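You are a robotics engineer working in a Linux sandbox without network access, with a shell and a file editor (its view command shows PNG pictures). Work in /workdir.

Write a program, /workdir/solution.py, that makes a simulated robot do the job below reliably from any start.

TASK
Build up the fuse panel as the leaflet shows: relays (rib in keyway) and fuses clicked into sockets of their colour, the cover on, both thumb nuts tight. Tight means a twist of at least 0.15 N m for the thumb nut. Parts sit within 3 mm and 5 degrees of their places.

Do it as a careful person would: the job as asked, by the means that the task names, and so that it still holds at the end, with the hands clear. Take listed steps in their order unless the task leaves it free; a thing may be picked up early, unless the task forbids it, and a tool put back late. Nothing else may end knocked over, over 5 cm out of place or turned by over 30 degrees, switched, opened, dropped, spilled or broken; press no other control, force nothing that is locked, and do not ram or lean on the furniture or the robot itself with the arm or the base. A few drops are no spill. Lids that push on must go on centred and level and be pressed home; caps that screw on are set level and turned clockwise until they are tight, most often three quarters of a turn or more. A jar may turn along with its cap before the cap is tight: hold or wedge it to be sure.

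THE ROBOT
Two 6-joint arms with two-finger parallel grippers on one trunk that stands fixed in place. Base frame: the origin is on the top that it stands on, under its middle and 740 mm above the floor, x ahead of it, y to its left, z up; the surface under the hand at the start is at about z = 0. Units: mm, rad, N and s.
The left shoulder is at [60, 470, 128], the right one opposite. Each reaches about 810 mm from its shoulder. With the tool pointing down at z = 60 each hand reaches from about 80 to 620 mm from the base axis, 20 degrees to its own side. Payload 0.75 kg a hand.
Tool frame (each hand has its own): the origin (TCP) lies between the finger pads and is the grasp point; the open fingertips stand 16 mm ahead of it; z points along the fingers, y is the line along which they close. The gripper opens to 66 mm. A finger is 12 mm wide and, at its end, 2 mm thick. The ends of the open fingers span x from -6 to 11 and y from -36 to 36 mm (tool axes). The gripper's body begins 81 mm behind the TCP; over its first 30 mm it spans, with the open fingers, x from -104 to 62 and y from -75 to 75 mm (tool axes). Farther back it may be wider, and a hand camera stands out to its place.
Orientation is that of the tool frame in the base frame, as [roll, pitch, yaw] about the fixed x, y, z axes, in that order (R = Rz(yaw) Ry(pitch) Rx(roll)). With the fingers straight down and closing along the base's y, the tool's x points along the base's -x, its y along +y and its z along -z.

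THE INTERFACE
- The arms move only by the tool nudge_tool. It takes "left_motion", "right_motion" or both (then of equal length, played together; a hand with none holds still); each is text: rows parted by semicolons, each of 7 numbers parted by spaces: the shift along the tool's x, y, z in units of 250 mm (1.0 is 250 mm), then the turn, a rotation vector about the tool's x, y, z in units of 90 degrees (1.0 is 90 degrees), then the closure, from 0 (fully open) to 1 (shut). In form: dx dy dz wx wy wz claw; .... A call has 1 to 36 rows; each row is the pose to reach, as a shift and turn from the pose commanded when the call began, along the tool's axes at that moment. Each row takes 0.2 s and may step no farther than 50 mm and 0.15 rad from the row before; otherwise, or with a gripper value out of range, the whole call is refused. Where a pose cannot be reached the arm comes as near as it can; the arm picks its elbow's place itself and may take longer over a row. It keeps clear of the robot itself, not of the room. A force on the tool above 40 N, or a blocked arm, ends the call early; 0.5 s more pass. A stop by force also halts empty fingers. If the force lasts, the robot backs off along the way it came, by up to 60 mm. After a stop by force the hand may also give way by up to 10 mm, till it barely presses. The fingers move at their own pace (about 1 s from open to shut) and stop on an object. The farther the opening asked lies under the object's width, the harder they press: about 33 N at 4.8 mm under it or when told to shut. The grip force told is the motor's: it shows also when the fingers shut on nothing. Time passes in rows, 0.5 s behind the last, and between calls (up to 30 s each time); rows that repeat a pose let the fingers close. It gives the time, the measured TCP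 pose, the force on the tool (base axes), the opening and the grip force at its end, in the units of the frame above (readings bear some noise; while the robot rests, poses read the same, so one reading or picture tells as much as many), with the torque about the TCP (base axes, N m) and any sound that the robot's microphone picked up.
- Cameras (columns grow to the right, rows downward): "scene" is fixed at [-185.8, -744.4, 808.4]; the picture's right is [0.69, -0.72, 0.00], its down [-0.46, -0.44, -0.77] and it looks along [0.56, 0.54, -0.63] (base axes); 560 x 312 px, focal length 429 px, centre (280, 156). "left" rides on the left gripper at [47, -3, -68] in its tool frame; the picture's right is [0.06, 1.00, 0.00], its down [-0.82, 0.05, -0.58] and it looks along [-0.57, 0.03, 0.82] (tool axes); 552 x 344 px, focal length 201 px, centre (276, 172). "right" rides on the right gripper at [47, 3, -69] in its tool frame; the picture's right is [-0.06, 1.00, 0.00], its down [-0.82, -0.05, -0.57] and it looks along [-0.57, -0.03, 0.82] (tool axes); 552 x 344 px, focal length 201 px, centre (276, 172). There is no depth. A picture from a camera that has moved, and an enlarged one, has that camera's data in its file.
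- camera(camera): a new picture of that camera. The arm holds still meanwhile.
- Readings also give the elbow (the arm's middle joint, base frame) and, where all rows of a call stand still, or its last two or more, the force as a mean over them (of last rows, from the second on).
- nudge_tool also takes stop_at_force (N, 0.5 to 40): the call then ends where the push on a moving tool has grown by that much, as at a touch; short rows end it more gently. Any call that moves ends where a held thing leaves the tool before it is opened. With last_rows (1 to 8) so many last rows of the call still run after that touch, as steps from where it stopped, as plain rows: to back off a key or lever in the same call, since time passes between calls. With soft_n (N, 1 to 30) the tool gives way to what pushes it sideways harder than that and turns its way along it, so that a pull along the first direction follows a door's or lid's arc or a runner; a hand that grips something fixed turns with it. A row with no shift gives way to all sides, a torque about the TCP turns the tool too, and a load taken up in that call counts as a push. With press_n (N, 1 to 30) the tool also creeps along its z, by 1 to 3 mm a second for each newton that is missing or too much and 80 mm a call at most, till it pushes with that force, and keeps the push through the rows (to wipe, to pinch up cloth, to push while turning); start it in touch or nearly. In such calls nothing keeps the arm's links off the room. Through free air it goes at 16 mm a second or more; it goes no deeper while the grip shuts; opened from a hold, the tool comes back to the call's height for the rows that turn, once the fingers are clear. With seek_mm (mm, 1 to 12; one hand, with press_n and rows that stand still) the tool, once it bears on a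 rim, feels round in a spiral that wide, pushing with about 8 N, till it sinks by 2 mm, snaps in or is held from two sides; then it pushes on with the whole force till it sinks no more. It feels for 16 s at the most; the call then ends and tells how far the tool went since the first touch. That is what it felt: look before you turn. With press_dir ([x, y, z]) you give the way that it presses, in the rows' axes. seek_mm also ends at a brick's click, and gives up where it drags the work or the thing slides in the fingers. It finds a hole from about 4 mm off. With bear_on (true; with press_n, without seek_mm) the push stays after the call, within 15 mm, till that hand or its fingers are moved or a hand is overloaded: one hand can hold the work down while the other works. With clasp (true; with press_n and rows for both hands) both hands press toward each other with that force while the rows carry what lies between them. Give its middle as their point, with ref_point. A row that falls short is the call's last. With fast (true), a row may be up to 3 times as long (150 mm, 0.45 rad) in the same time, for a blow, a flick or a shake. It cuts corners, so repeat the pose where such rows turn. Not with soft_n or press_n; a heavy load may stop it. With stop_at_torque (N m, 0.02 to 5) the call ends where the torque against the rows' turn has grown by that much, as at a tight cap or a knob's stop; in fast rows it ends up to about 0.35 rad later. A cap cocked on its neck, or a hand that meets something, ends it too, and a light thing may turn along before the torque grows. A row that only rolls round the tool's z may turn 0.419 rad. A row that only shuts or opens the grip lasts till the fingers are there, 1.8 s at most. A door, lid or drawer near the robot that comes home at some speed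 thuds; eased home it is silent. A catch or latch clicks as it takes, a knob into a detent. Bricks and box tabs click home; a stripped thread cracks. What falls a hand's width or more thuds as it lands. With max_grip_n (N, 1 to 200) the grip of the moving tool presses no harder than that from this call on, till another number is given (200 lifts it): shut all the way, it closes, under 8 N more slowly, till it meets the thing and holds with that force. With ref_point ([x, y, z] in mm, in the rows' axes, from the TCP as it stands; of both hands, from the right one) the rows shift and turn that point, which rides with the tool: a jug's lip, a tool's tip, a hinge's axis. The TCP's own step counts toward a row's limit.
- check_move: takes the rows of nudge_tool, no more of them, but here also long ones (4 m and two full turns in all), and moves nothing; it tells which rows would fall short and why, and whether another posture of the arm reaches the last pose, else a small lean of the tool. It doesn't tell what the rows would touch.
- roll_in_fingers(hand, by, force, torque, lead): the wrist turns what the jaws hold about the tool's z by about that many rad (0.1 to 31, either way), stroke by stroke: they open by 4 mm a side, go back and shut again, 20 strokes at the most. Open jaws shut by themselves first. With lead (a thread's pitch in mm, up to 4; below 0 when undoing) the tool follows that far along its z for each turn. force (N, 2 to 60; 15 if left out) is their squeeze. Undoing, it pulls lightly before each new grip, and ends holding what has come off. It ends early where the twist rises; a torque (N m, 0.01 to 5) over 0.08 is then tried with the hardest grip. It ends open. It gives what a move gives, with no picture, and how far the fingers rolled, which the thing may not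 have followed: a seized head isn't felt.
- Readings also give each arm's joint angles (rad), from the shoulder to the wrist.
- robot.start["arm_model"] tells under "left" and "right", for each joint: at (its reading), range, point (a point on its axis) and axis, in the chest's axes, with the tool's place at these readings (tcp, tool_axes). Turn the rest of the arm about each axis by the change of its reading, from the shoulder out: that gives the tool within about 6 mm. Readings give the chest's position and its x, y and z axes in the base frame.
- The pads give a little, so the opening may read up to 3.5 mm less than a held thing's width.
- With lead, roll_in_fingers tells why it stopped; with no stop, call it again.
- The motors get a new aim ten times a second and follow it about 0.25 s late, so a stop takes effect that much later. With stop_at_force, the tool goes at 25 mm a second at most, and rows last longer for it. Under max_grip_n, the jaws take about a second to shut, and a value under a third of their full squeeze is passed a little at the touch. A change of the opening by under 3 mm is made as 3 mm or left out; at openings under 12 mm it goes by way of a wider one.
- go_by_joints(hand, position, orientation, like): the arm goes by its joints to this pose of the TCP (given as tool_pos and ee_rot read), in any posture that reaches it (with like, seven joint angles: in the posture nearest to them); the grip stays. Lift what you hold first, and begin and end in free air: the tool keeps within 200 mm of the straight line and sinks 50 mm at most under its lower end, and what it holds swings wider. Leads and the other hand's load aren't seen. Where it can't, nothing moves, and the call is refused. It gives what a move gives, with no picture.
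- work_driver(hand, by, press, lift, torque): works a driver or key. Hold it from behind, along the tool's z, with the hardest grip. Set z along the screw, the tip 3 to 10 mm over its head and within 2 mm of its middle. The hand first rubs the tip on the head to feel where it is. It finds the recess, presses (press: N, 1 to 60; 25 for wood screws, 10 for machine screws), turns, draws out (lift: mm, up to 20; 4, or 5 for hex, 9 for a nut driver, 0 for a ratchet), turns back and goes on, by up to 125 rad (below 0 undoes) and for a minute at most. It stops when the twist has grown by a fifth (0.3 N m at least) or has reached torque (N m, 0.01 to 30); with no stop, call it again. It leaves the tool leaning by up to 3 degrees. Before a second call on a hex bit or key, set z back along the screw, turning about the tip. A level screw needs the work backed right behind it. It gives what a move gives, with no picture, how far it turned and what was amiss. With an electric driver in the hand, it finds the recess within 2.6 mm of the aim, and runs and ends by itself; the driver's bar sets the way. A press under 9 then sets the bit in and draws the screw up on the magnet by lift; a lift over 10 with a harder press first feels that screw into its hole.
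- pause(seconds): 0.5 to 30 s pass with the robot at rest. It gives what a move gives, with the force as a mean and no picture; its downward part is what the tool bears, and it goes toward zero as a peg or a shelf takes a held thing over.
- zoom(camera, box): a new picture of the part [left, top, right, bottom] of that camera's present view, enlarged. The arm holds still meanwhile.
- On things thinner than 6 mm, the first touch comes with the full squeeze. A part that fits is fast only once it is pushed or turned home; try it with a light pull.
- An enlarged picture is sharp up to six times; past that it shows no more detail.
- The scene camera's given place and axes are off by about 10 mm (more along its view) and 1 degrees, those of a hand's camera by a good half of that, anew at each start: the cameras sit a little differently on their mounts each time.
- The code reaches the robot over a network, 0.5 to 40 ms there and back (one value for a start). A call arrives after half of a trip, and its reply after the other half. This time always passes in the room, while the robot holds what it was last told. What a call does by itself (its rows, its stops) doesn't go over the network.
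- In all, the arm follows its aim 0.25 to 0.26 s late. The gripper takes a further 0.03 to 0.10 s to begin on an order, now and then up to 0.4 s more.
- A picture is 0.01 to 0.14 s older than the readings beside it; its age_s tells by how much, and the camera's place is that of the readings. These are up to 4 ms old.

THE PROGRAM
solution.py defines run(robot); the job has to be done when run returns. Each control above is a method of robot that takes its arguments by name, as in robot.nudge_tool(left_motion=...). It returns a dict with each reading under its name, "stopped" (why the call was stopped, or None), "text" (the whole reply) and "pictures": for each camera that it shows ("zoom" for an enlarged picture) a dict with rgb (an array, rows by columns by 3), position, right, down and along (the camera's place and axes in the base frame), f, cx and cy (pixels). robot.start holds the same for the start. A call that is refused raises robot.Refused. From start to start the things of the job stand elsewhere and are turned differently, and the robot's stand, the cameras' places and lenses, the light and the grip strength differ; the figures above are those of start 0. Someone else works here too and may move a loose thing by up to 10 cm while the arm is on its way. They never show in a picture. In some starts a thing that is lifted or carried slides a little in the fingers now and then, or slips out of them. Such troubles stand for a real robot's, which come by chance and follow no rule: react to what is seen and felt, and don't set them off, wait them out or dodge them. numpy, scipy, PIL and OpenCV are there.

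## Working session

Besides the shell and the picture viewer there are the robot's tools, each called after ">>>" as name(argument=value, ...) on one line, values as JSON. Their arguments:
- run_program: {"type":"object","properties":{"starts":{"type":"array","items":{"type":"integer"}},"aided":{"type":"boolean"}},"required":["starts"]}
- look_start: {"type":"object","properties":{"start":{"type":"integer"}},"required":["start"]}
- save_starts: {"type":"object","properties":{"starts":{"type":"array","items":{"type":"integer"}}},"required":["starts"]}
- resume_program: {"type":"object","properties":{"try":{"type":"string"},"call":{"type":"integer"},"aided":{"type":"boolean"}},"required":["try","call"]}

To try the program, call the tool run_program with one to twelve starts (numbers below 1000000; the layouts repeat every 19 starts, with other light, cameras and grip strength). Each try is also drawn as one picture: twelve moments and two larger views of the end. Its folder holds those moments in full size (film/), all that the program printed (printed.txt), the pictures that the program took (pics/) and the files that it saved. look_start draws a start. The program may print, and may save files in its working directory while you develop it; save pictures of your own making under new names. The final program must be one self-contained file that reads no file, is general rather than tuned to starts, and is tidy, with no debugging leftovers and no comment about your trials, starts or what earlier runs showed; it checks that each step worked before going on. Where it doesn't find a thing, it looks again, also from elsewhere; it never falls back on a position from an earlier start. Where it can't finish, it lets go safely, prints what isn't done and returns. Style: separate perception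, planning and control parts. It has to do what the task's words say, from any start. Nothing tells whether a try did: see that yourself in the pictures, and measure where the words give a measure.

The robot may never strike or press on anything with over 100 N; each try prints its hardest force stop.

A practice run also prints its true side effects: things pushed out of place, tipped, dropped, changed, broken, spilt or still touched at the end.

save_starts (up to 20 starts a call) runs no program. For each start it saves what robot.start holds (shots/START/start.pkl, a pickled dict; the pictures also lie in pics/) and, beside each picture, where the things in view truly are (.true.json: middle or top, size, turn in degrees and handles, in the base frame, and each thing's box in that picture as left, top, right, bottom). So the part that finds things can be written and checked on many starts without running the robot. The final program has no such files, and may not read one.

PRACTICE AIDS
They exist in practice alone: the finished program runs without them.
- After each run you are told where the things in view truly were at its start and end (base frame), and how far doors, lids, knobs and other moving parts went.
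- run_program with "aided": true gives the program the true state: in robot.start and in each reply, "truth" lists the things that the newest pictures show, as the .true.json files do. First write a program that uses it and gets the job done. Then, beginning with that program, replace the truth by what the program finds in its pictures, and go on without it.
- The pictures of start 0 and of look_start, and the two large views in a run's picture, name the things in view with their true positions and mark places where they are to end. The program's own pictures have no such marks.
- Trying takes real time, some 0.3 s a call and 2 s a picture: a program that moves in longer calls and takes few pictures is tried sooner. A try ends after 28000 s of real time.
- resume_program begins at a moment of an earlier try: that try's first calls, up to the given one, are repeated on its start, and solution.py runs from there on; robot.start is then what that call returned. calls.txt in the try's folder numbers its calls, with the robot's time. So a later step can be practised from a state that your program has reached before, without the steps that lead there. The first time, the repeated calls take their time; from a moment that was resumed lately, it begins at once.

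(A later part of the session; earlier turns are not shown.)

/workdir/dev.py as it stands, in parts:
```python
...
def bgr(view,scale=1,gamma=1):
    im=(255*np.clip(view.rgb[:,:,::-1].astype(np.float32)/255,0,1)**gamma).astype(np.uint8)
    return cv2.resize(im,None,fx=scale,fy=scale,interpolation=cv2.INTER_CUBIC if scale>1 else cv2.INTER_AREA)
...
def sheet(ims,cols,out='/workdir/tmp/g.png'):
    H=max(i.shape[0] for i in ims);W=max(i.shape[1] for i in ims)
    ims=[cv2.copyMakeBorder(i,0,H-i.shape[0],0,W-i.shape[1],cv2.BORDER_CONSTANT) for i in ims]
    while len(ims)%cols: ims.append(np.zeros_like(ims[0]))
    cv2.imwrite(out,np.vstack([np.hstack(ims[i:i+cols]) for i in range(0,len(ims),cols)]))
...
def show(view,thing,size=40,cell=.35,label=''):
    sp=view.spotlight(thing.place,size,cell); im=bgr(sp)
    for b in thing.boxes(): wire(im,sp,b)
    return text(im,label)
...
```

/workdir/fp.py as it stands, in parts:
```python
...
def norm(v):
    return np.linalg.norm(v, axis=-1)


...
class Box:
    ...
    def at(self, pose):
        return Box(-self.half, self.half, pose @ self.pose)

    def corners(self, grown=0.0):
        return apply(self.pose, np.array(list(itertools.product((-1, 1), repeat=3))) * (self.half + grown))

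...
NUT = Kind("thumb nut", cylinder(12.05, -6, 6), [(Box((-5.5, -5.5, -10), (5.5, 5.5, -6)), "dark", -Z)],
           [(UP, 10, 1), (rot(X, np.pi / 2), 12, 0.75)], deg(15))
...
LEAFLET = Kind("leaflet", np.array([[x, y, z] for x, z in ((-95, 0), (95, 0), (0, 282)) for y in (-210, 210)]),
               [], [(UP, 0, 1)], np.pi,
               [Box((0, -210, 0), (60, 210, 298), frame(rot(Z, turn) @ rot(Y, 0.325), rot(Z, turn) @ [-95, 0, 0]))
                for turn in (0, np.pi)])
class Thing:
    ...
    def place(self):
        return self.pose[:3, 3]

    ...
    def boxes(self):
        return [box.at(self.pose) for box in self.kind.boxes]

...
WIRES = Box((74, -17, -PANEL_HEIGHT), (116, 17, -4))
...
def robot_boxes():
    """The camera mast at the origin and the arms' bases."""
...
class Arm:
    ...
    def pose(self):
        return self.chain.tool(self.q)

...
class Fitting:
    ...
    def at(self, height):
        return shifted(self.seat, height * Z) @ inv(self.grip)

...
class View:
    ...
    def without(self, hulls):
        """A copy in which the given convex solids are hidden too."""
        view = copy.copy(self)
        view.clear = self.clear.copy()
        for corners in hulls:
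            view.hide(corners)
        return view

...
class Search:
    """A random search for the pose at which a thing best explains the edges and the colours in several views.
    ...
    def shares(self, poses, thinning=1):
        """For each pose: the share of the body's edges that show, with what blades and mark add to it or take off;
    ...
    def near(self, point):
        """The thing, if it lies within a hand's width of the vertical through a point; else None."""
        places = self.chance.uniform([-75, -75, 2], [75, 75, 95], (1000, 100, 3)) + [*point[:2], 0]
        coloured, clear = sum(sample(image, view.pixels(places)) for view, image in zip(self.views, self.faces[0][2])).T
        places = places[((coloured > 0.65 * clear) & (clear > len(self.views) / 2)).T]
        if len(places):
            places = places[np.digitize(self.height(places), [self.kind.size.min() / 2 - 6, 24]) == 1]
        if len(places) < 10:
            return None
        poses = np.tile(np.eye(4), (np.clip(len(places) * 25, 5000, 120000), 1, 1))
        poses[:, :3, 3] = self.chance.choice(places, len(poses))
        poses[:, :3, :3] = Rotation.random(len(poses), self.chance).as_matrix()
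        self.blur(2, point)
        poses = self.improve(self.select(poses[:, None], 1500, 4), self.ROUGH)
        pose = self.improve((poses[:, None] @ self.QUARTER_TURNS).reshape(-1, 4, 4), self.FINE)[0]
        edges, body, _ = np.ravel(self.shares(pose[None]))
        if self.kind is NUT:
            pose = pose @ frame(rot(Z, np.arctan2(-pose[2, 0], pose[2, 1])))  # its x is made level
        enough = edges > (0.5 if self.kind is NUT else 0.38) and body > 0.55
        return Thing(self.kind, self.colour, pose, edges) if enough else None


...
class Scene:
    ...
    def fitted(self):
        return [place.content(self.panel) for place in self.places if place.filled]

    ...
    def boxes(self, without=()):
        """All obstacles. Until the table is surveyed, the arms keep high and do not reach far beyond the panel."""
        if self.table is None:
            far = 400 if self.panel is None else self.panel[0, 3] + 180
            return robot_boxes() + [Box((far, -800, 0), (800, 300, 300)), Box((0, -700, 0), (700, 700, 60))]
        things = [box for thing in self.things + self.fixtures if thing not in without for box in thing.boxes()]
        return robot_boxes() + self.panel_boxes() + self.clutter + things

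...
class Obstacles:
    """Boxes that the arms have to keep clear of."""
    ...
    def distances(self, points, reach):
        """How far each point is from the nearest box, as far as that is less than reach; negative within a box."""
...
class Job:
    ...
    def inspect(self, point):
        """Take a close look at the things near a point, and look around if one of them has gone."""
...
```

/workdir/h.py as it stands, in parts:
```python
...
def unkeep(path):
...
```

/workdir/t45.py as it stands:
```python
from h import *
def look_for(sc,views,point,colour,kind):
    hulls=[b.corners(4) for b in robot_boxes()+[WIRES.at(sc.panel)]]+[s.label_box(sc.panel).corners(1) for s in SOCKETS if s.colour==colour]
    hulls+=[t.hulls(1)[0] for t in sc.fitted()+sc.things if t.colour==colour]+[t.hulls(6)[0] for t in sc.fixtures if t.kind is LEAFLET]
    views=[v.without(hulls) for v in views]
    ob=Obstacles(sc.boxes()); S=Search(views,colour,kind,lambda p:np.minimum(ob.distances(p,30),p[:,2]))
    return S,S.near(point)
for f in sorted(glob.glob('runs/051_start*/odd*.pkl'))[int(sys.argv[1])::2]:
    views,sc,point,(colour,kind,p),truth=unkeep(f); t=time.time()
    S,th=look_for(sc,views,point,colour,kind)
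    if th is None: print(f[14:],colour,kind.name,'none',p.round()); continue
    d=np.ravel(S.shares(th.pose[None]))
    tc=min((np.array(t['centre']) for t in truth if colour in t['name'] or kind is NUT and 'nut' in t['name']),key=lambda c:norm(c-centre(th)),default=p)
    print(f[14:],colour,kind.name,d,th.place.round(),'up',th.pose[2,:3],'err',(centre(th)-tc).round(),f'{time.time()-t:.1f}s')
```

```bash
cd /workdir && cat src/2_shapes.py; cat h.py; cat stress.py; cat t46.py; ls runs | tail -20
```

```text
# ======================================================================================
# Shapes of the things
# ======================================================================================

# The panel's frame lies in the middle of its top face, x toward the relays, y to the left.
PANEL_HEIGHT = 34.0
STUDS = np.array([[0.3, -124.0, 0.0], [0.3, 124.0, 0.0]])
POST_HEIGHT, PLATE_HEIGHT, STUD_HEIGHT = 31.5, 33.5, 43.7

# Rows in the leaflet's order: kind, x of the sockets, x of the labels, pitch, label size, colours.
ROWS = (
    ("relay", 41.3, 16.83, 44.4, (11.22, 38.3), ("blue", "white", "purple", "white", "blue")),
    ("fuse", -10.4, -23.84, 37.0, (10.3, 31.5), ("blue", "orange", "yellow", "red", "yellow", "green")),
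    ("fuse", -48.5, -61.96, 37.0, (10.3, 31.5), ("green", "red", "green", "yellow", "blue", "orange")),
)

# Shares of red, green and blue of the table top and of grey things in a balanced picture.
TABLE_SHARES, GREY_SHARES = np.float32([0.29, 0.395, 0.315]), np.float32([0.33, 0.35, 0.32])
# Hue (degrees), the saturation from which a pixel counts, and the tolerance of the hue (degrees).
HUES = {"blue": (-107, 0.11, 20), "purple": (-66, 0.07, 20), "yellow": (81, 0.13, 15), "orange": (53, 0.14, 13),
        "red": (29, 0.16, 13), "green": (171, 0.15, 25), "brass": (72, 0.09, 16)}


class Box:
    def __init__(self, low, high, pose=np.eye(4)):
        low, high = np.array(low, float), np.array(high, float)
        self.pose = pose @ frame(p=(low + high) / 2)
        self.half = (high - low) / 2

    def at(self, pose):
        return Box(-self.half, self.half, pose @ self.pose)

    def corners(self, grown=0.0):
        return apply(self.pose, np.array(list(itertools.product((-1, 1), repeat=3))) * (self.half + grown))

    def beside(self, point):
        """How far a point lies outside the box, seen from above; negative within."""
        return (abs(apply(inv(self.pose), point)) - self.half)[:2].max()

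    def skin(self, step):
        """Points all over the surface."""
        axes = [np.linspace(-h, h, int(np.ceil(2 * h / step)) + 1) for h in self.half]
        points = np.stack(np.meshgrid(*axes), -1).reshape(-1, 3)
        return apply(self.pose, points[(abs(points) >= self.half - 1e-6).any(1)])


def bevelled(size, bevel):
    """Corners of a box with broken edges."""
    corners = np.array(list(itertools.product((-1, 1), repeat=3)))
    return np.vstack([corners * (np.array(size) / 2 - bevel * (1 - axis)) for axis in np.eye(3)])


def cylinder(radius, low, high):
    turn = np.arange(24) * np.pi / 12
    return np.array([[radius * np.cos(a), radius * np.sin(a), z] for z in (low, high) for a in turn])


class Kind:
    """The shape of a kind of thing: a convex body around its frame's origin, and trimmings on it.

    trimmings are (box, look, outward direction); rests are (turn, height, odds) for each way it can lie;
    the thing looks the same again after a turn of `period` about its own z. boxes enclose all of it,
    and `visible` are the corners of all that shows.
    """

    def __init__(self, name, body, trimmings, rests, period, boxes=None):
        self.name, self.body, self.trimmings, self.rests, self.period = name, body, trimmings, rests, period
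        self.usual_rests = [(R @ rot(Z, spin), height) for R, height, odds in rests if odds == 1
                            for spin in (0, np.pi) if spin == 0 or name == "fuse"]
        self.size = np.ptp(body, axis=0)
        self.boxes = boxes or [Box(body.min(0), body.max(0))] + [box for box, _, _ in trimmings]
        self.visible = np.vstack([body] + [box.corners() for box, _, _ in trimmings])
        self.radius = norm(self.visible).max()


RACK_HEIGHT = 21.0
UP, OVER = np.eye(3), rot(X, np.pi)

# A part's z points away from its blades; a relay's x points to its rib.
FUSE = Kind("fuse", bevelled((9, 29, 21.7), 0.72),
            [(Box((-0.5, y - 4, -23.15), (0.5, y + 4, -10.85)), "metal", -Z) for y in (-8, 8)],
            [(rot(Y, np.pi / 2), 4.5, 1), (rot(X, np.pi / 2), 14.5, 0.92), (OVER, 10.85, 0.85), (UP, 23.15, 0.6)],
            np.pi)
RELAY = Kind("relay", bevelled((28, 28, 25), 1.0),
             [(Box((-8, -8.5, -23.5), (9, 8.5, -12.5)), "metal", -Z), (Box((14, -2, -12.5), (17, 2, 11.5)), "dark", X)],
             [(rot(X, np.pi / 2), 14, 1), (rot(X, -np.pi / 2), 14, 1), (rot(Y, -np.pi / 2), 14, 0.92),
              (rot(Y, np.pi / 2), 16, 0.92), (OVER, 12.5, 0.92), (UP, 23.5, 0.92)], 2 * np.pi)
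# A thumb nut's frame lies in its knurled head; its hub is below.
NUT = Kind("thumb nut", cylinder(12.05, -6, 6), [(Box((-5.5, -5.5, -10), (5.5, 5.5, -6)), "dark", -Z)],
           [(UP, 10, 1), (rot(X, np.pi / 2), 12, 0.75)], deg(15))

# What stands out from a body, in more detail: the corners of its blades, and the corners and colour of its rib or hub.
BLADES = {FUSE: [box.corners() for box, _, _ in FUSE.trimmings], NUT: [],
          RELAY: [Box((x - a, y - b, -23.5), (x + a, y + b, -12.5)).corners()
                  for x, y, a, b in ((0, 8.4, 3.15, 0.4), (0, -8.4, 3.15, 0.4), (-8.4, 0, 0.4, 3.15), (6, 0, 3.15, 0.4))]}
MARKS = {RELAY: (RELAY.trimmings[1][0].corners(), "dark"), NUT: (cylinder(6.5, -10, -6), "brass")}

# The cover is clear: its frame lies in its dark handle, y along it.
COVER = Kind("cover", bevelled((14, 60, 20), 1.68), [], [(UP, 47, 1)], np.pi,
             [Box((-7, -30, -10), (7, 30, 10)), Box((-79, -140, -47), (79, 140, -10))])

# Things that only stand in the way. The leaflet is a tent.
RACKS = [Kind("rack", bevelled((*size, RACK_HEIGHT), 0), [], [(UP, RACK_HEIGHT / 2, 1)], np.pi)
         for size in ((168, 120), (260, 48))]
LEAFLET = Kind("leaflet", np.array([[x, y, z] for x, z in ((-95, 0), (95, 0), (0, 282)) for y in (-210, 210)]),
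               [], [(UP, 0, 1)], np.pi,
               [Box((0, -210, 0), (60, 210, 298), frame(rot(Z, turn) @ rot(Y, 0.325), rot(Z, turn) @ [-95, 0, 0]))
                for turn in (0, np.pi)])


class Thing:
    """A checked thing has been seen from close by. An odd one lies so that a single view does not tell its pose."""

    def __init__(self, kind, colour, pose, score=0.0):
        self.kind, self.colour, self.pose, self.score = kind, colour, pose, score
        self.checked = self.odd = False

    @property
    def sort(self):
        return self.colour, self.kind

    @property
    def place(self):
        return self.pose[:3, 3]

    @property
    def top(self):
        return apply(self.pose, self.kind.body)[:, 2].max()

    @property
    def rest_height(self):
        """How high its middle is when it lies on the table as it is turned now."""
        return -min((box.corners() @ self.pose[2, :3]).min() for box in self.kind.boxes)

    @property
    def lies_as_usual(self):
        return any(self.pose[2, :3] @ R[2] > 0.99 for R, _ in self.kind.usual_rests)

    def lies_like(self, other):
        """Whether two sightings agree on the place and, as far as it matters, on the turn."""
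        spins = np.arange(0, 2 * np.pi, self.kind.period)
        return any(np.less(gap(self.pose @ frame(rot(Z, spin)), other.pose), (5, deg(12))).all() for spin in spins)

    def boxes(self):
        return [box.at(self.pose) for box in self.kind.boxes]

    def hulls(self, grown=0.0):
        """The corners of convex solids that together cover what the thing hides."""
        if self.kind is LEAFLET:
            return [apply(self.pose, LEAFLET.body + grown * np.sign(LEAFLET.body))]
        return [box.corners(grown) for box in self.boxes()]

    def __str__(self):
        return f"{self.colour} {self.kind.name}"


class Place:
    """Where a thing belongs on the panel: the middle of its body, and the turns in which it may sit there.

    The fingers let go of it `started` above that.
    """

    def __init__(self, name, kind, colour, middle, turns, started=0.0):
        self.name, self.kind, self.colour, self.middle, self.turns, self.started = name, kind, colour, middle, turns, started
        self.filled = self.fast = False

    def suits(self, thing):
        return thing.sort == (self.colour, self.kind)

    def seats(self, panel):
        return [panel @ frame(rot(Z, turn), self.middle) for turn in self.turns]

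    def content(self, panel, above=0.0):
        """The thing that belongs here, at a height over its seat."""
        return Thing(self.kind, self.colour, shifted(self.seats(panel)[0], above * Z))

    def __str__(self):
        return self.name


class Socket(Place):
    def __init__(self, row, index):
        name, x, label_x, pitch, label_size, colours = ROWS[row]
        y = (index - (len(colours) - 1) / 2) * pitch
        kind, height, turns = (RELAY, 13.0, [np.pi]) if name == "relay" else (FUSE, 10.65, [np.pi, 0])
        super().__init__(f"{colours[index]} {name} in row {row + 1}, place {index + 1} from the right",
                         kind, colours[index], np.array([x, y, height]), turns, 6.0)
        self.label, self.label_half = np.array([label_x, y, 0.0]), np.array(label_size) / 2
        self.presses = 0

    def label_box(self, panel):
        return Box((*-self.label_half, 0), (*self.label_half, 0), panel @ frame(p=self.label))


def leaflet_steps():
    """The places to be filled, grouped by the leaflet's steps."""
    rows = [[Socket(row, index) for index in range(len(ROWS[row][-1]))] for row in range(len(ROWS))]
    above = (PLATE_HEIGHT + 10) * Z
    cover = Place("cover", COVER, "dark", STUDS.mean(0) + above, [0, np.pi])
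    nuts = [Place(f"{side} thumb nut", NUT, "dark", stud + above, deg(np.arange(0, 360, 15)), STUD_HEIGHT - PLATE_HEIGHT)
            for side, stud in zip(("right", "left"), STUDS)]
    return rows + [[cover], nuts]


SOCKETS = [socket for row in leaflet_steps()[:len(ROWS)] for socket in row]


# The middle between the fingertips, in the tool's frame.
TIP = np.array([3.1, 0.0, 16.0])


def rocked(tool, way):
    """A tool pose tilted toward one finger or the other (way 1 or -1), about the blades of an upright part in it."""
    pivot = apply(tool, TIP) - 12 * Z
    return frame(rot(np.cross(Z, tool[:3, 1]), way * deg(14)), pivot) @ shifted(tool, -pivot)


def finger_sections(width):
    """Corners of one finger's cross-sections, from the tip back, in the tool's frame."""
    sections = []
    for back in (0, 3, 6, 10, 14, 19, 25, 32, 40, 50, 60, 71, 84, 97):
        low, high = max(-2.5 - 0.42 * back, -29), min(8.5 + 0.21 * back, 29)
        inner, outer = width / 2 + 0.1 * back, width / 2 + min(2.2 + 0.42 * back, 38)
        sections.append([[x, y, 16 - back] for x in (low, (low + high) / 2, high) for y in (inner, outer)])
    return np.array(sections)


HAND_BODY = (Box((-22, -75, -110), (22, 75, -81)), Box((35, -12, -105), (65, 12, -80)),
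             Box((-110, -22, -150), (-55, 22, -98)), Box((-55, -38, -200), (35, 38, -110)))
HAND_SKIN = np.vstack([box.skin(16) for box in HAND_BODY])


@functools.lru_cache(maxsize=256)
def hand_points(width, load=()):
    """Points on the gripper and on the boxes it carries, each with the room it should keep from other things."""
    finger = finger_sections(width).reshape(-1, 3)
    points = np.vstack([finger, finger * [1, -1, 1], HAND_SKIN] + [box.skin(20) for box in load])
    return points, np.clip((16 - points[:, 2]) * 0.04, 0, 4)


WIRES = Box((74, -17, -PANEL_HEIGHT), (116, 17, -4))
PANEL_BOXES = [Box((-74, -135, -PANEL_HEIGHT), (74, 135, 4.5)), WIRES]
PANEL_BOXES += [Box((-8, -8, 0), (8, 8, POST_HEIGHT), frame(p=stud)) for stud in STUDS]
PANEL_BOXES += [Box((-3.5, -3.5, 0), (3.5, 3.5, STUD_HEIGHT), frame(p=stud)) for stud in STUDS]
PANEL_BOXES += [Box((-13, -12, -PANEL_HEIGHT), (13, 12, 12 - PANEL_HEIGHT), frame(p=[0, y, 0])) for y in (-146, 146)]


def robot_boxes():
    """The camera mast at the origin and the arms' bases."""
    boxes = [Box((-28, -28, 0), (28, 28, 700), frame(rot(Y, deg(-20)), [0, 0, 60]))]
    for x, y, radius, height in ((0, 0, 51, 75), *((60, y, *size) for y in (-470, 470) for size in ((108, 25), (72, 160)))):
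        slab = Box((-radius, -0.42 * radius, 0), (radius, 0.42 * radius, height))
        boxes += [slab.at(frame(rot(Z, turn), [x, y, 0])) for turn in deg([0, 45, 90, 135])]
    return boxes
"""Dev harness: logging, overlays, checkpoints."""
import fp
from dev import *
ALL=[FUSE,RELAY,NUT,COVER,LEAFLET,*RACKS]
class P(pickle.Pickler):
    def persistent_id(s,o):
        if isinstance(o,Kind): return ALL.index(o)
        if isinstance(o,Spy): return 'robot'
def load(path,robot=None):
    class U(pickle.Unpickler):
        def persistent_load(s,i): return robot if i=='robot' else ALL[i]
    job,n=U(open(path,'rb')).load()
    fresh=Scene()
    for k,v in vars(fresh).items():
        if not hasattr(job.scene,k): setattr(job.scene,k,v)
    sc=job.scene
    if not hasattr(job,'doubts'): job.doubts=[]
    for t in sc.things+sc.fixtures: t.odd=getattr(t,'odd',False)
    if not hasattr(job,'actions'): job.actions=0
    for p,q in zip(sc.places,fresh.places):
        for k,v in vars(q).items():
            if k not in('filled','fast','presses') or not hasattr(p,k): setattr(p,k,v)
    if hasattr(sc,'sockets'):
        for o,p in zip(sc.sockets,sc.places): p.filled=o.filled; p.fast=getattr(o,'clicked',False)
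        sc.places[17].filled=getattr(sc,'covered',False); del sc.sockets
        for t in sc.of_kind(NUT): t.pose=frame(None,[*t.place[:2],10])
    return job,n
def save(job,path,n): P(open(path,'wb')).dump((job,n))
class Spy:
    def __init__(s,r): s.r=r; s.Refused=r.Refused; s.start=r.start; s.n=0; s.t=0; s.wall=0; s.truth=[]; s.pics=0; s.last={}
    def __getattr__(s,n):
        f=getattr(s.r,n)
        def g(**k):
            if time.time()-T0>LIMIT[0]: raise SystemExit('WALL LIMIT')
            t=time.time(); o=f(**k); s.wall+=time.time()-t; s.n+=1; s.t=o.get('time_s',s.t); s.last=o
            if n in('zoom','camera'): s.truth=o.get('truth') or []; s.pics+=1
            if o.get('heard'): log('   heard',o['heard'],n)
            if o.get('stopped'): log('   STOP',n,str(o['stopped'])[:150])
            elif 'as far as' in o.get('text',''): log('   SHORT',n)
            return o
        return g
LIMIT=[4800]; SENDS=[]; R=[None]; T0=time.time(); N=[0]; LOG=[None]
def log(*a):
    if LOG[0] is None: LOG[0]=open('log.txt','w',buffering=1)
    print(f'{R[0].n if R[0] else 0}',*a,file=LOG[0])
def snap(view,things,tag,panel=None):
    im=bgr(view)
    for t in things:
        for b in t.boxes(): wire(im,view,b)
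    if panel is not None: dots(im,view,apply(panel,LABEL_OUTLINE[0]),r=.7)
    n=R[0].n if R[0] else 0
    cv2.imwrite(f'd{n:04d}_{tag.split()[0]}.jpg',text(im,f'{n} {tag}'))
def rel(T): v=untwist(T); return f'{v[:3].round(1)} {np.degrees(v[3:]).round(1)}'
def wrap(owner,name):
    def deco(g):
        f=getattr(owner,name); setattr(owner,name,lambda *a,**k: g(f,*a,**k)); return g
    return deco
def keep(name,obj):
    with open(name+'.pkl','wb') as f: P(f).dump(obj)
def small(v):
    v=copy.copy(v); v.rgb=v.rgb.astype(np.float16); v.clear=v.clear.astype(np.uint8); v.arm=None; return v
def unkeep(path):
    class U(pickle.Unpickler):
        def persistent_load(s,i): return None if i=='robot' else ALL[i]
    def fix(o):
        if isinstance(o,View): o.rgb=o.rgb.astype(np.float32); o.clear=o.clear.astype(np.float32)
        elif isinstance(o,(list,tuple)): [fix(x) for x in o]
        elif isinstance(o,Scene):
            for t in o.things+o.fixtures: t.odd=getattr(t,'odd',False)
        return o
    return fix(U(open(path,'rb')).load())
def install():
    import hooks; hooks.install()
def run(robot):
    robot=R[0]=Spy(robot); cfg=json.load(open('/workdir/tmp/cfg.json')); install()
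    s=int(os.getcwd().split('start')[-1]); state=cfg.get('state','').replace('%',str(s))
    try:
        if robot.start.get('time_s',0)>1 and state:
            job,robot.n=load('/workdir/'+state,robot)
            t=max(a.reading['time_s'] for a in job.arms)
            if abs(t-robot.start['time_s'])>8: print('STATE MISMATCH',t,robot.start['time_s'])
        else:
            if robot.start.get('time_s',0)>1:
                robot.start=dict(robot.pause(seconds=.5),pictures={k:robot.camera(camera=k)['pictures'][k] for k in('left','right')})
            job=Job(robot); job.attempt(job.get_bearings)
        exec(cfg['do'],dict(globals(),job=job,robot=robot))
    except SystemExit as e: print('EXIT',e)
    finally:
        try: save(job,f'state{robot.n:04d}.pkl',robot.n); keep('sends',SENDS)
        except Exception as e: print(e)
        print(f'calls {robot.n} sim {robot.t:.0f} wall {time.time()-T0:.0f} in calls {robot.wall:.0f} pics {robot.pics}')
"""Dev only: let go of carried things now and then, to practise the recovery."""
from h import *
def drops(p,seed,kinds=None):
    g=np.random.default_rng(seed); fp.MOST_TROUBLES,fp.MOST_ACTIONS=150,400; count=collections.Counter()
    @wrap(Job,'take')
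    def _(f,job,m):
        f(job,m); k=m.thing.kind
        m.arm.dropping=g.random()<p[k.name] and count[k]<{'relay':5,'fuse':6,'thumb nut':2,'cover':1}[k.name]; count[k]+=m.arm.dropping
    @wrap(Arm,'send')
    def _(f,arm,aims,**kw):
        if not(getattr(arm,'dropping',False) and arm.load and len(aims)>=4): return f(arm,aims,**kw)
        arm.dropping=False; k=g.integers(1,len(aims)-1); load,arm.load=arm.load,None
        f(arm,aims[:k]); arm.closure=max(0,1-(arm.width+9)/66); f(arm,aims[k:k+2]); arm.closure=1.
        f(arm,[arm.aim]*2); arm.load=load; log('  DROP',load,arm.pose[:3,3].round(),arm.width); print('DROP',load,arm.pose[:3,3].round())
        return f(arm,[arm.aim])
from h import *
ims=[]
for f in sys.argv[1:]:
    views,sc,sus=unkeep(f); t=time.time(); sc.examine(views,sus)
    near=sorted([x for x in sc.things if x.sort==sus.sort and norm((x.place-sus.place)[:2])<115],key=lambda x:norm(x.place-sus.place)-100*x.odd)
    print(f,sus,sus.place.round(),[(x is sus,x.odd,round(float(x.score),2),x.place.round(),x.pose[2,:3].round(2)) for x in near],f'{time.time()-t:.1f}s')
    th=near[0] if near else sus
    for v in views[:5]: ims.append(show(v,th,40 if near else 80,.35 if near else .7,f[-16:-4]))
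    ims+=[np.zeros_like(ims[0])]*(5-len(views))
sheet(ims,5)
046_start121
047_start121
048_start190
048_start191
048_start192
048_start193
048_start194
048_start195
049_start200
049_start201
049_start202
049_start203
050_start190
050_start191
050_start192
050_start193
051_start205
051_start206
051_start207
051_start208
```

```bash
cd /workdir && python3 - <<'E'
s=open('t45.py').read()
s=s.replace("    S,th=look_for(","    sc.things=[x for x in sc.things if not(x.colour==colour and norm((x.place-p)[:2])<30)]\n    S,th=look_for(")
open('t45.py','w').write(s)
E
cat odd.py; (python3 t45.py 0 > tmp/a0.txt 2>&1 & python3 t45.py 1 > tmp/a1.txt 2>&1; wait; cat tmp/a0.txt tmp/a1.txt)
```

```text
"""Dev only: drop parts on the panel, racks and cover, and keep views from all round."""
from h import *
import h
def capture(job,robot,point,tag,info):
    sc=job.scene
    for arm in sorted(job.arms,key=lambda arm: norm(arm.chain.shoulder-point)-120*(arm is job.busy)):
        qs=all_round(arm,point,job.obstacles(arm))
        if len(qs)>=3: break
    views=[]; truth=[]
    for q in qs:
        job.look_from(arm,[q]); views.append(arm.view(point,85)); truth+=robot.truth
    keep(f'odd{robot.n:04d}',([small(v) for v in views],sc,point,info,truth)); log('ODD',tag,point.round(),[(v.eye-point).round() for v in views])
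def drop(job,robot,thing,target,g):
    sc=job.scene
    if not thing.checked:
        p=thing.place; job.inspect(p); thing=min((t for t in sc.things if t.kind is thing.kind and t.colour==thing.colour),key=lambda t:norm(t.place-p))
    for move in job.planner(thing).takes(carrying_holds(thing) if thing.kind is not NUT else FITTING_HOLDS[NUT]):
        arm=move.arm; R0=(thing.pose@move.hold.tool)[:3,:3]
        for _ in range(40):
            T=frame(rot(Z,g.uniform(-3,3))@rot(X,g.uniform(-.4,.4))@rot(Y,g.uniform(-.5,.5))@R0,target); q=arm.chain.joints(T)
            if arm.chain.slack(q)>.1 and room(arm.chain,q,job.obstacles(arm),hand_points(50))>12: break
        else: continue
        break
    else: return
    job.take(move); job.travel(arm,q); arm.grip(50); arm.wait(); arm.rise(40)
    v=arm.view(); name=('blade fuse' if thing.kind is FUSE else thing.kind.name)
    near=[np.array(t['centre']) for t in robot.truth if name in t['name'] and (thing.kind is NUT or thing.colour in t['name']) and t['tilt']!=0 or thing.kind is NUT and 'nut' in t['name']]
    p=min(near,key=lambda c:norm((c-target)[:2]),default=target)
    if norm((p-target)[:2])>130: p=target
    capture(job,robot,np.r_[p[:2]+g.uniform(-25,25,2),35],str(thing),(thing.colour,thing.kind,p))
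def go(job,robot,seed,fit,cover):
    g=np.random.default_rng(seed); sc=job.scene
    parts=[p for p in sc.places[:17] if p.colour!='white']; chosen=[parts[i] for i in g.permutation(len(parts))[:fit]]
    def do(places):
        for _ in range(40):
            if all(p.fast for p in places): break
            job.attempt(job.advance,places)
    do(chosen)
    def pick(kind,colour=None):
        c=[t for t in sc.things if t.kind is kind and colour in(None,t.colour) and not sc.on_panel(t) and not sc.rack_around(t)]
        return c[g.integers(len(c))] if c else None
    def onto(box,t,spread=.8):
        if t is None: return
        target=apply(box.pose,box.half*[spread,spread,0]*g.uniform(-1,1,3)); target[2]=box.corners()[:,2].max()+g.uniform(55,85)
        sc.steps0=None; job.attempt(drop,job,robot,t,target,g); job.doubts.clear()
        if job.busy and job.busy.load: job.attempt(job.put_away,job.busy)
    sc.missing=None; del sc.missing
    job.look_around=lambda p:None; del job.look_around
    Job.look_around=lambda job,p:None
    for r in sc.racks(): onto(r.boxes()[0],pick(RELAY,'white'),.5)
    if cover:
        do([sc.places[17]]); top=sc.fitted()[-1].boxes()[1]
        for k in (NUT,NUT,FUSE,FUSE,RELAY): onto(top,pick(k),.6)
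    else:
        for k in (FUSE,RELAY,FUSE,FUSE,NUT,RELAY,FUSE,FUSE,NUT): onto(sc.panel_boxes()[0],pick(k))
def placed(job,robot,thing,R,h,spots,g):
    sc=job.scene
    if not thing.checked:
        p=thing.place; job.inspect(p); thing=min((t for t in sc.things if t.sort==thing.sort),key=lambda t:norm(t.place-p))
    for _ in range(2):
        poses=[(g.random()*.3,frame(rot(Z,y)@R,s+h*Z)) for s in spots for y in deg(np.arange(0,360,30))]
        m=job.planner(thing).lay_down(poses)
        if m: break
        m=job.planner(thing).best_move([]); job.take(m); job.lay(m.arm,m.goal); thing=sc.things[-1]; m=None
    if not m: return
    job.take(m); job.lay(m.arm,m.goal); job.doubts.clear(); t=sc.things[-1]
    capture(job,robot,np.r_[t.place[:2]+g.uniform(-15,15,2),35],'placed '+str(t),(t.colour,t.kind,t.place))
def go2(job,robot,seed):
    g=np.random.default_rng(seed); sc=job.scene; Job.look_around=lambda job,p:None
    inr=[t for t in sc.things if sc.rack_around(t)]
    for t in [t for t in inr if t.kind is RELAY][:3]+[t for t in inr if t.kind is FUSE][:3]:
        job.attempt(capture,job,robot,np.r_[t.place[:2],35],'racked '+str(t),(t.colour,t.kind,t.place))
    def tops(box,spread): return [np.r_[apply(box.pose,box.half*[spread,spread,0]*g.uniform(-1,1,3))[:2],box.corners()[:,2].max()] for _ in range(8)]
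    table=[np.r_[s[:2],0] for _,s in job.planner(sc.things[0]).free_spots(12)]
    rel=[t for t in sc.things if t.kind is RELAY and t not in inr]; rel=[rel[i] for i in g.permutation(len(rel))]
    where=[table,tops(sc.panel_boxes()[0],.7),tops(sc.racks()[0].boxes()[0],.6),tops(sc.panel_boxes()[0],.7),table[3:]]
    for t,w in zip(rel,where):
        t=min((x for x in sc.things if x.sort==t.sort),key=lambda x:norm(x.place-t.place)); job.attempt(placed,job,robot,t,OVER,12.5,w,g); job.doubts.clear()
        if job.busy and job.busy.load: job.attempt(job.put_away,job.busy)
    fus=[t for t in sc.things if t.kind is FUSE and not sc.rack_around(t)][:3]
    for t,(R,h) in zip(fus,((OVER,10.85),(rot(X,np.pi/2),14.5))):
        table=[np.r_[s[:2],0] for _,s in job.planner(t).free_spots(12)]
        t=min((x for x in sc.things if x.sort==t.sort),key=lambda x:norm(x.place-t.place)); job.attempt(placed,job,robot,t,R,h,table,g); job.doubts.clear()
    n=sc.of_kind(NUT)[0]; table=[np.r_[s[:2],0] for _,s in job.planner(n).free_spots(12)]
    job.attempt(placed,job,robot,n,rot(X,np.pi/2),12,table,g); n=sc.things[-1]
    table=[np.r_[s[:2],0] for _,s in job.planner(n).free_spots(12)]
    job.attempt(placed,job,robot,n,OVER,6,table,g); n=sc.things[-1]
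    job.doubts[:]=[n]
    for _ in range(12):
        if job.doubts or sc.odd_things() or job.busy.load: job.attempt(job.advance,sc.steps[-1])
205/odd0181.pkl green fuse [0.7  0.76 0.  ] [249. 144.  30.] up [ 0.02 -0.01  1.  ] err [-4.  3. -1.] 3.7s
205/odd0403.pkl orange fuse [0.92 0.94 0.  ] [133.  98.  11.] up [-0.   -0.01 -1.  ] err [ 3. -2.  6.] 3.2s
206/odd0259.pkl white relay [0.82 0.77 0.07] [316. 107.  51.] up [-0.01  0.   -1.  ] err [ 1.  1. -0.] 7.7s
206/odd0505.pkl dark thumb nut none [430. 200.  12.]
207/odd0220.pkl purple relay [0.82 0.87 0.05] [133.  57.  17.] up [ 0.02  0.37 -0.93] err [ 8.  0. -0.] 7.0s
207/odd0311.pkl blue relay [0.8  0.98 0.04] [268. 132.  33.] up [-0.02 -0.   -1.  ] err [ 9. -1.  0.] 7.6s
208/odd0210.pkl white relay [0.83 0.79 0.03] [ 91. 100.  12.] up [ 0. -0. -1.] err [ 1. -1. -0.] 6.1s
208/odd0296.pkl purple relay [0.94 0.93 0.08] [332. 241.  32.] up [-0.    0.01 -1.  ] err [-0.  1.  4.] 7.0s
208/odd0439.pkl orange fuse [0.87 0.93 0.  ] [ 170. -240.   15.] up [-0.01 -1.    0.01] err [5. 3. 0.] 2.9s
205/odd0286.pkl blue relay [0.89 0.98 0.05] [321. -56.  51.] up [ 0.02  0.01 -1.  ] err [-1.  6. -1.] 6.9s
206/odd0214.pkl blue relay [ 0.8   0.99 -0.01] [133.  60.  11.] up [ 0.    0.02 -1.  ] err [ 2. -1. -1.] 7.7s
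206/odd0340.pkl white relay [0.77 0.73 0.07] [321.  14.  51.] up [ 0.01 -0.01 -1.  ] err [ 1.  1. -1.] 6.8s
206/odd0551.pkl dark thumb nut [0.88 0.59 0.09] [431. 241.   6.] up [-0.    0.06 -1.  ] err [1. 1. 2.] 3.5s
207/odd0264.pkl white relay [0.86 0.87 0.07] [ 288. -108.   49.] up [ 0.1   0.17 -0.98] err [ 7. -0. -0.] 6.7s
207/odd0353.pkl blue relay [0.87 0.96 0.02] [289. -25.  50.] up [ 0.02  0.23 -0.97] err [ 7. -2. -0.] 6.9s
208/odd0253.pkl white relay [0.87 0.76 0.07] [324.  20.  51.] up [-0.   -0.01 -1.  ] err [-2. -0.  5.] 6.9s
208/odd0393.pkl blue fuse [0.83 0.9  0.  ] [  89. -219.   11.] up [ 0.01 -0.01 -1.  ] err [-1.  1.  6.] 3.2s
208/odd0499.pkl dark thumb nut none [ 450. -240.   12.]
```

```bash
cd /workdir && cat > t47.py <<'E'
from h import *
ims=[]
for f in sys.argv[1:]:
    views,sc,point,(colour,kind,p),truth=unkeep(f)
    print(f,point,p,[(t['name'],t['centre'],t.get('tilt')) for t in truth if 'nut' in t['name']][:4],[(str(t),t.place.round()) for t in sc.things if t.kind is NUT])
    for v in views[:5]: ims.append(cv2.resize(bgr(v),(320,200)))
    ims+=[np.zeros_like(ims[0])]*(5-len(views))
sheet(ims,5)
E
python3 t47.py runs/051_start206/odd0505.pkl runs/051_start208/odd0499.pkl; ls runs/051_start20*/*.pkl; grep -n -E "ODD|TROUBLE|EXAMINE| take|lay" runs/051_start206/log.txt | tail -30
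```

```text
runs/051_start206/odd0505.pkl [441.45 197.78  35.  ] [430. 200.  12.] [] [('dark thumb nut', array([ 409., -152.,   10.])), ('dark thumb nut', array([430., 200.,  12.]))]
runs/051_start208/odd0499.pkl [ 439.28 -252.68   35.  ] [ 450. -240.   12.] [] [('dark thumb nut', array([ 138., -150.,   10.])), ('dark thumb nut', array([ 450., -240.,   12.]))]
runs/051_start205/exa0542.pkl
runs/051_start205/hov0189.pkl
runs/051_start205/hov0210.pkl
runs/051_start205/hov0232.pkl
runs/051_start205/hov0249.pkl
runs/051_start205/hov0308.pkl
runs/051_start205/hov0329.pkl
runs/051_start205/hov0350.pkl
runs/051_start205/hov0366.pkl
runs/051_start205/hov0411.pkl
runs/051_start205/hov0427.pkl
runs/051_start205/hov0449.pkl
runs/051_start205/hov0469.pkl
runs/051_start205/hov0487.pkl
runs/051_start205/hov0507.pkl
runs/051_start205/odd0181.pkl
runs/051_start205/odd0286.pkl
runs/051_start205/odd0403.pkl
runs/051_start205/sends.pkl
runs/051_start205/state0000.pkl
runs/051_start205/state0159.pkl
runs/051_start205/state0181.pkl
runs/051_start205/state0224.pkl
runs/051_start205/state0286.pkl
runs/051_start205/state0299.pkl
runs/051_start205/state0340.pkl
runs/051_start205/state0362.pkl
runs/051_start205/state0403.pkl
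runs/051_start205/state0439.pkl
runs/051_start205/state0483.pkl
runs/051_start205/state0518.pkl
runs/051_start205/state0542.pkl
runs/051_start205/state0544.pkl
runs/051_start205/upd0185.pkl
runs/051_start205/upd0228.pkl
runs/051_start205/upd0292.pkl
runs/051_start205/upd0303.pkl
runs/051_start205/upd0346.pkl
runs/051_start205/upd0407.pkl
runs/051_start205/upd0445.pkl
runs/051_start205/upd0522.pkl
runs/051_start206/exa0577.pkl
runs/051_start206/exa0618.pkl
runs/051_start206/exa0660.pkl
runs/051_start206/exa0704.pkl
runs/051_start206/exa0724.pkl
runs/051_start206/exa0766.pkl
runs/051_start206/hov0175.pkl
runs/051_start206/hov0222.pkl
runs/051_start206/hov0267.pkl
runs/051_start206/hov0287.pkl
runs/051_start206/hov0305.pkl
runs/051_start206/hov0349.pkl
runs/051_start206/hov0366.pkl
runs/051_start206/hov0388.pkl
runs/051_start206/hov0405.pkl
runs/051_start206/hov0432.pkl
runs/051_start206/hov0447.pkl
runs/051_start206/hov0469.pkl
runs/051_start206/hov0510.pkl
runs/051_start206/odd0214.pkl
runs/051_start206/odd0259.pkl
runs/051_start206/odd0340.pkl
runs/051_start206/odd0505.pkl
runs/051_start206/odd0551.pkl
runs/051_start206/sends.pkl
runs/051_start206/state0000.pkl
runs/051_start206/state0165.pkl
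runs/051_start206/state0214.pkl
runs/051_start206/state0259.pkl
runs/051_start206/state0295.pkl
runs/051_start206/state0340.pkl
runs/051_start206/state0378.pkl
runs/051_start206/state0422.pkl
runs/051_start206/state0461.pkl
runs/051_start206/state0505.pkl
runs/051_start206/state0551.pkl
runs/051_start206/state0577.pkl
runs/051_start206/state0592.pkl
runs/051_start206/state0618.pkl
runs/051_start206/state0636.pkl
runs/051_start206/state0660.pkl
runs/051_start206/state0678.pkl
runs/051_start206/state0724.pkl
runs/051_start206/state0741.pkl
runs/051_start206/state0766.pkl
runs/051_start206/state0768.pkl
runs/051_start206/upd0171.pkl
runs/051_start206/upd0218.pkl
runs/051_start206/upd0263.pkl
runs/051_start206/upd0301.pkl
runs/051_start206/upd0345.pkl
runs/051_start206/upd0384.pkl
runs/051_start206/upd0428.pkl
runs/051_start206/upd0465.pkl
runs/051_start206/upd0555.pkl
runs/051_start206/upd0596.pkl
runs/051_start206/upd0640.pkl
runs/051_start206/upd0684.pkl
runs/051_start206/upd0745.pkl
runs/051_start207/exa0579.pkl
runs/051_start207/exa0614.pkl
runs/051_start207/exa0656.pkl
runs/051_start207/exa0692.pkl
runs/051_start207/exa0725.pkl
runs/051_start207/exa0761.pkl
runs/051_start207/hov0182.pkl
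runs/051_start207/hov0228.pkl
runs/051_start207/hov0274.pkl
runs/051_start207/hov0319.pkl
runs/051_start207/hov0362.pkl
runs/051_start207/hov0382.pkl
runs/051_start207/hov0404.pkl
runs/051_start207/hov0427.pkl
runs/051_start207/hov0450.pkl
runs/051_start207/hov0471.pkl
runs/051_start207/hov0494.pkl
runs/051_start207/hov0511.pkl
runs/051_start207/hov0527.pkl
runs/051_start207/hov0543.pkl
runs/051_start207/odd0220.pkl
runs/051_start207/odd0264.pkl
runs/051_start207/odd0311.pkl
runs/051_start207/odd0353.pkl
runs/051_start207/sends.pkl
runs/051_start207/state0000.pkl
runs/051_start207/state0172.pkl
runs/051_start207/state0220.pkl
runs/051_start207/state0264.pkl
runs/051_start207/state0311.pkl
runs/051_start207/state0353.pkl
runs/051_start207/state0394.pkl
runs/051_start207/state0439.pkl
runs/051_start207/state0486.pkl
runs/051_start207/state0523.pkl
runs/051_start207/state0555.pkl
runs/051_start207/state0579.pkl
runs/051_start207/state0590.pkl
runs/051_start207/state0614.pkl
runs/051_start207/state0631.pkl
runs/051_start207/state0656.pkl
runs/051_start207/state0668.pkl
runs/051_start207/state0692.pkl
runs/051_start207/state0701.pkl
runs/051_start207/state0725.pkl
runs/051_start207/state0735.pkl
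runs/051_start207/state0761.pkl
runs/051_start207/state0771.pkl
runs/051_start207/state0773.pkl
runs/051_start207/upd0178.pkl
runs/051_start207/upd0224.pkl
runs/051_start207/upd0270.pkl
runs/051_start207/upd0315.pkl
runs/051_start207/upd0358.pkl
runs/051_start207/upd0398.pkl
runs/051_start207/upd0445.pkl
runs/051_start207/upd0490.pkl
runs/051_start207/upd0559.pkl
runs/051_start207/upd0594.pkl
runs/051_start207/upd0635.pkl
runs/051_start207/upd0672.pkl
runs/051_start207/upd0705.pkl
runs/051_start207/upd0739.pkl
runs/051_start208/exa0556.pkl
runs/051_start208/hov0175.pkl
runs/051_start208/hov0218.pkl
runs/051_start208/hov0261.pkl
runs/051_start208/hov0304.pkl
runs/051_start208/hov0323.pkl
runs/051_start208/hov0338.pkl
runs/051_start208/hov0357.pkl
runs/051_start208/hov0403.pkl
runs/051_start208/hov0447.pkl
runs/051_start208/hov0461.pkl
runs/051_start208/hov0503.pkl
runs/051_start208/hov0518.pkl
runs/051_start208/odd0210.pkl
runs/051_start208/odd0253.pkl
runs/051_start208/odd0296.pkl
runs/051_start208/odd0393.pkl
runs/051_start208/odd0439.pkl
runs/051_start208/odd0499.pkl
runs/051_start208/sends.pkl
runs/051_start208/state0000.pkl
runs/051_start208/state0165.pkl
runs/051_start208/state0210.pkl
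runs/051_start208/state0253.pkl
runs/051_start208/state0296.pkl
runs/051_start208/state0334.pkl
runs/051_start208/state0347.pkl
runs/051_start208/state0393.pkl
runs/051_start208/state0439.pkl
runs/051_start208/state0499.pkl
runs/051_start208/state0531.pkl
runs/051_start208/state0556.pkl
runs/051_start208/state0569.pkl
runs/051_start208/state0573.pkl
runs/051_start208/state0575.pkl
runs/051_start208/upd0171.pkl
runs/051_start208/upd0214.pkl
runs/051_start208/upd0257.pkl
runs/051_start208/upd0300.pkl
runs/051_start208/upd0353.pkl
runs/051_start208/upd0399.pkl
runs/051_start208/upd0443.pkl
runs/051_start208/upd0535.pkl
runs/051_start208/upd0573.pkl
41:301  take white relay [412. 273.  14.] left cost 0.9 open 45 tilt 38 -> [323.  13.  51.]
48:340 ODD placed white relay [338.  -1.  35.] [array([  2.,  -2., 208.]), array([-13., 110., 173.]), array([-113.,   -1.,  174.]), array([ 90.,  50., 177.]), array([-53., -55., 194.])]
50:345   update 1.0s ['pur 0.85 [591 379  14]', 'yef 0.67 [541 334   4]'] missing ['blue relay']
51:345  take purple relay [591. 379.  14.] left cost 1.0 open 45 tilt 0 -> [ 130. -100.   14.]
58:360  take purple relay [ 130. -100.   14.] right cost 1.0 open 45 tilt 0 -> [  90. -100.   14.]
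66:384   update 1.8s ['blf 0.94 [110 100   5]', 'blr 0.65 [132  61  14]'] missing ['blue relay']
67:384  take blue fuse [110. 100.   5.] left cost 1.6 open 43 tilt 20 -> [ 170. -140.    4.]
74:399  take blue fuse [ 170. -140.    4.] right cost 1.2 open 43 tilt 0 -> [410. -80.   4.]
82:428   update 0.9s ['ref 0.94 [429 125   5]', 'orf 0.81 [432  58   5]'] missing ['blue relay']
83:428  take red fuse [429. 125.   5.] left cost 1.3 open 43 tilt 0 -> [430. 160.   4.]
90:443  take red fuse [430. 160.   4.] left cost 1.3 open 43 tilt 0 -> [ 90. 120.   4.]
98:465   update 1.4s ['dat 0.88 [124 -16  10]', 'blr 0.75 [134  59  14]', 'pur 0.74 [ 92 -99  14]'] missing ['blue relay']
99:465  take dark thumb nut [124. -16.  10.] left cost 1.8 open 38 tilt 52 -> [430. 200.  12.]
106:505 ODD placed dark thumb nut [441. 198.  35.] [array([  3.,  -1., 204.]), array([-103.,   44.,  174.]), array([ 59.,  95., 175.]), array([-88., -67., 172.]), array([   2., -107.,  177.])]
108:505  take dark thumb nut [430. 200.  12.] left cost 1.1 open 38 tilt 38 -> [430. 240.   6.]
115:551 ODD placed dark thumb nut [440. 242.  35.] [array([  2.,  -2., 205.]), array([-13., 111., 173.]), array([-113.,   -2.,  175.]), array([ 90.,  67., 174.]), array([   1., -108.,  179.])]
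117:555   update 0.2s [] missing ['blue relay', 'dark thumb nut']
118:577   EXAMINE 2.4s 5v dark thumb nut  [430. 240.   6.] [0. 0. 1.] 0.00 -> ['odd 0.91 [431. 241.   6.] [-0.    0.01 -1.  ]']
120:577  take dark thumb nut [431. 241.   6.] left cost -0.2 open 38 tilt 0 -> [430. 200.   6.]
127:596   update 1.2s ['yef 0.86 [342 199   5]'] missing ['blue relay', 'dark thumb nut']
128:618   EXAMINE 2.3s 5v dark thumb nut  [430. 200.   6.] [0. 0. 1.] 0.00 -> ['odd 0.90 [431. 201.   6.] [-0.    0.01 -1.  ]']
130:618  take dark thumb nut [431. 201.   6.] left cost 0.0 open 38 tilt 1 -> [430. 240.   6.]
137:640   update 0.5s ['yef 0.91 [342 198   5]'] missing ['blue relay', 'dark thumb nut']
138:660   EXAMINE 2.2s 5v dark thumb nut  [430. 240.   6.] [0. 0. 1.] 0.00 -> ['odd 0.92 [431. 241.   6.] [ 0.    0.01 -1.  ]']
140:660  take dark thumb nut [431. 241.   6.] left cost 2.6 open 38 tilt 52 -> [  90. -180.   12.]
147:684   update 0.8s ['dat 0.45 [  89 -181   12]'] missing ['blue relay']
148:704   EXAMINE 2.2s 5v dark thumb nut known [  89. -181.   12.] [0. 1. 0.] 0.45 -> []
149:724   EXAMINE 2.3s 5v dark thumb nut  [  90. -180.   12.] [0. 0. 1.] 0.00 -> ['odd 0.68 [  88. -181.   12.] [ 0.    1.   -0.03]']
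151:724  take dark thumb nut [  88. -181.   12.] right cost 0.2 open 38 tilt 2 -> [ 170. -140.   12.]
159:766   EXAMINE 2.7s 5v dark thumb nut known [ 199. -143.   10.] [ 0. -0.  1.] 0.87 -> ['same 0.87 [ 199. -143.   10.] [ 0. -0.  1.]']
```

View /workdir/tmp/g.png

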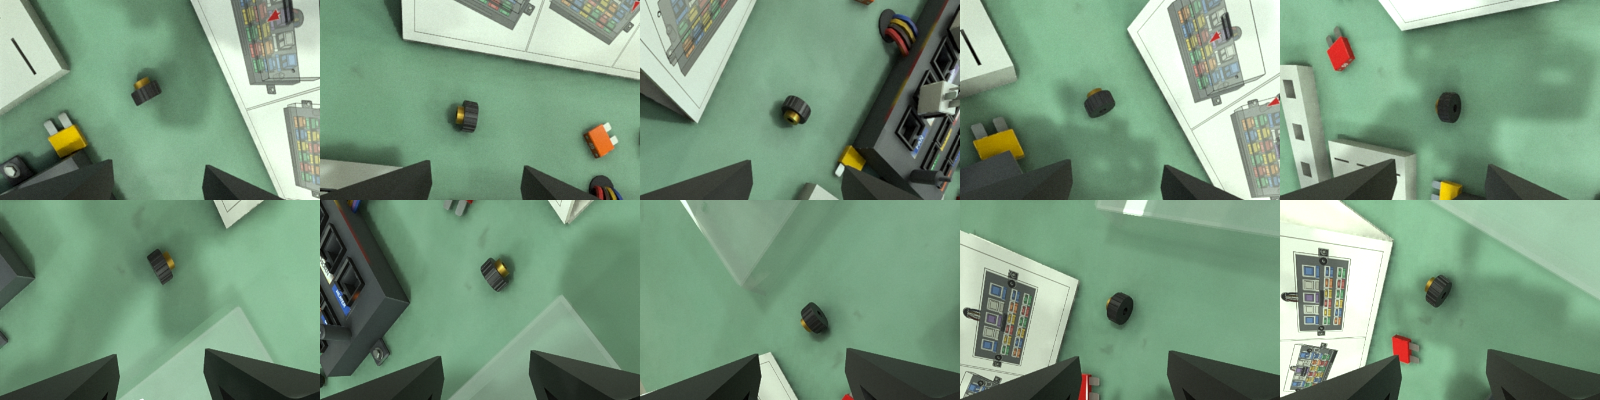

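```bash
cd /workdir && cat > t48.py <<'E'
from h import *
import inspect,textwrap
src=textwrap.dedent(inspect.getsource(Search.near)).replace("if enough else None","").replace("    if len(places) < 10:","    print('places',len(places),end=' ')\n    if len(places) < 10:")
exec(src,vars(fp)); Search.near=fp.near
ims=[]
for f in sys.argv[1:]:
    d=unkeep(f)
    if 'odd' in f:
        views,sc,point,(colour,kind,p),truth=d
    else:
        views,sc,sus=d; colour,kind,p=sus.colour,sus.kind,sus.place; point=p
    if kind is not NUT: continue
    sc.things=[x for x in sc.things if not(x.colour==colour and norm((x.place-p)[:2])<30)]
    hulls=[b.corners(4) for b in robot_boxes()+[WIRES.at(sc.panel)]]
    hulls+=[t.hulls(1)[0] for t in sc.fitted()+sc.things if t.colour==colour]+[t.hulls(6)[0] for t in sc.fixtures if t.kind is LEAFLET]
    views=[v.without(hulls) for v in views]
    ob=Obstacles(sc.boxes()); S=Search(views,colour,kind,lambda p:np.minimum(ob.distances(p,30),p[:,2])); th=S.near(point)
    if th is None: print(f,'none'); continue
    print(f[14:],np.ravel(S.shares(th.pose[None])),th.place.round(),th.pose[2,:3].round(2),p.round())
    for v in views[:5]: ims.append(show(v,th,30,.3,f[-16:-4]))
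    ims+=[np.zeros_like(ims[0])]*(5-len(views))
sheet(ims,10)
E
python3 t48.py runs/051_start206/odd05*.pkl runs/051_start208/odd0499.pkl runs/051_start20*/exa*.pkl
```

```text
places 236 206/odd0505.pkl [0.41 0.65 0.  ] [429. 202.  10.] [0.   0.06 1.  ] [430. 200.  12.]
places 376 206/odd0551.pkl [0.88 0.59 0.09] [431. 241.   6.] [-0.    0.06 -1.  ] [430. 240.   6.]
places 267 208/odd0499.pkl [0.43 0.7  0.  ] [ 448. -238.   10.] [0.   0.06 1.  ] [ 450. -240.   12.]
places 431 205/exa0542.pkl [0.68 0.88 0.  ] [90. 39. 10.] [-0.    0.02  1.  ] [90. 39. 10.]
places 303 206/exa0577.pkl [0.91 0.58 0.08] [431. 241.   6.] [ 0.    0.01 -1.  ] [430. 240.   6.]
places 166 206/exa0618.pkl [0.91 0.56 0.07] [431. 201.   6.] [ 0.    0.01 -1.  ] [430. 200.   6.]
places 195 206/exa0660.pkl [0.93 0.57 0.07] [431. 241.   6.] [ 0.    0.01 -1.  ] [430. 240.   6.]
places 266 206/exa0704.pkl [0.47 0.79 0.  ] [  88. -181.   11.] [0.   0.07 1.  ] [  89. -181.   12.]
places 248 206/exa0724.pkl [0.68 0.86 0.08] [  88. -181.   12.] [ 0.    1.   -0.05] [  90. -180.   12.]
places 1658 206/exa0766.pkl [0.72 0.93 0.  ] [ 198. -143.   10.] [-0.    0.01  1.  ] [ 199. -143.   10.]
places 1686 207/exa0579.pkl [0.9  0.85 0.02] [230. -81.  45.] [-0.    0.93  0.38] [150. -80.  10.]
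places 6864 207/exa0614.pkl [ 0.66  0.71 -0.05] [270. -51.  45.] [0.   0.98 0.22] [229. -82.  46.]
places 17210 207/exa0656.pkl [ 0.83  0.9  -0.12] [ 321. -121.   45.] [0.   0.83 0.56] [270. -51.  44.]
places 8489 207/exa0692.pkl [ 0.74  0.77 -0.12] [ 233. -150.   44.] [ 0.    1.   -0.09] [ 232. -115.   45.]
places 11479 207/exa0725.pkl [ 0.76  0.89 -0.12] [ 232. -152.   44.] [-0.    1.   -0.06] [ 233. -150.   45.]
places 12607 207/exa0761.pkl [ 0.79  0.85 -0.04] [ 244. -121.   55.] [0.   0.9  0.43] [ 270. -189.   44.]
places 1245 208/exa0556.pkl [ 0.84  0.72 -0.11] [226.   3.  46.] [-0.    0.95  0.31] [150. -39.  10.]
```

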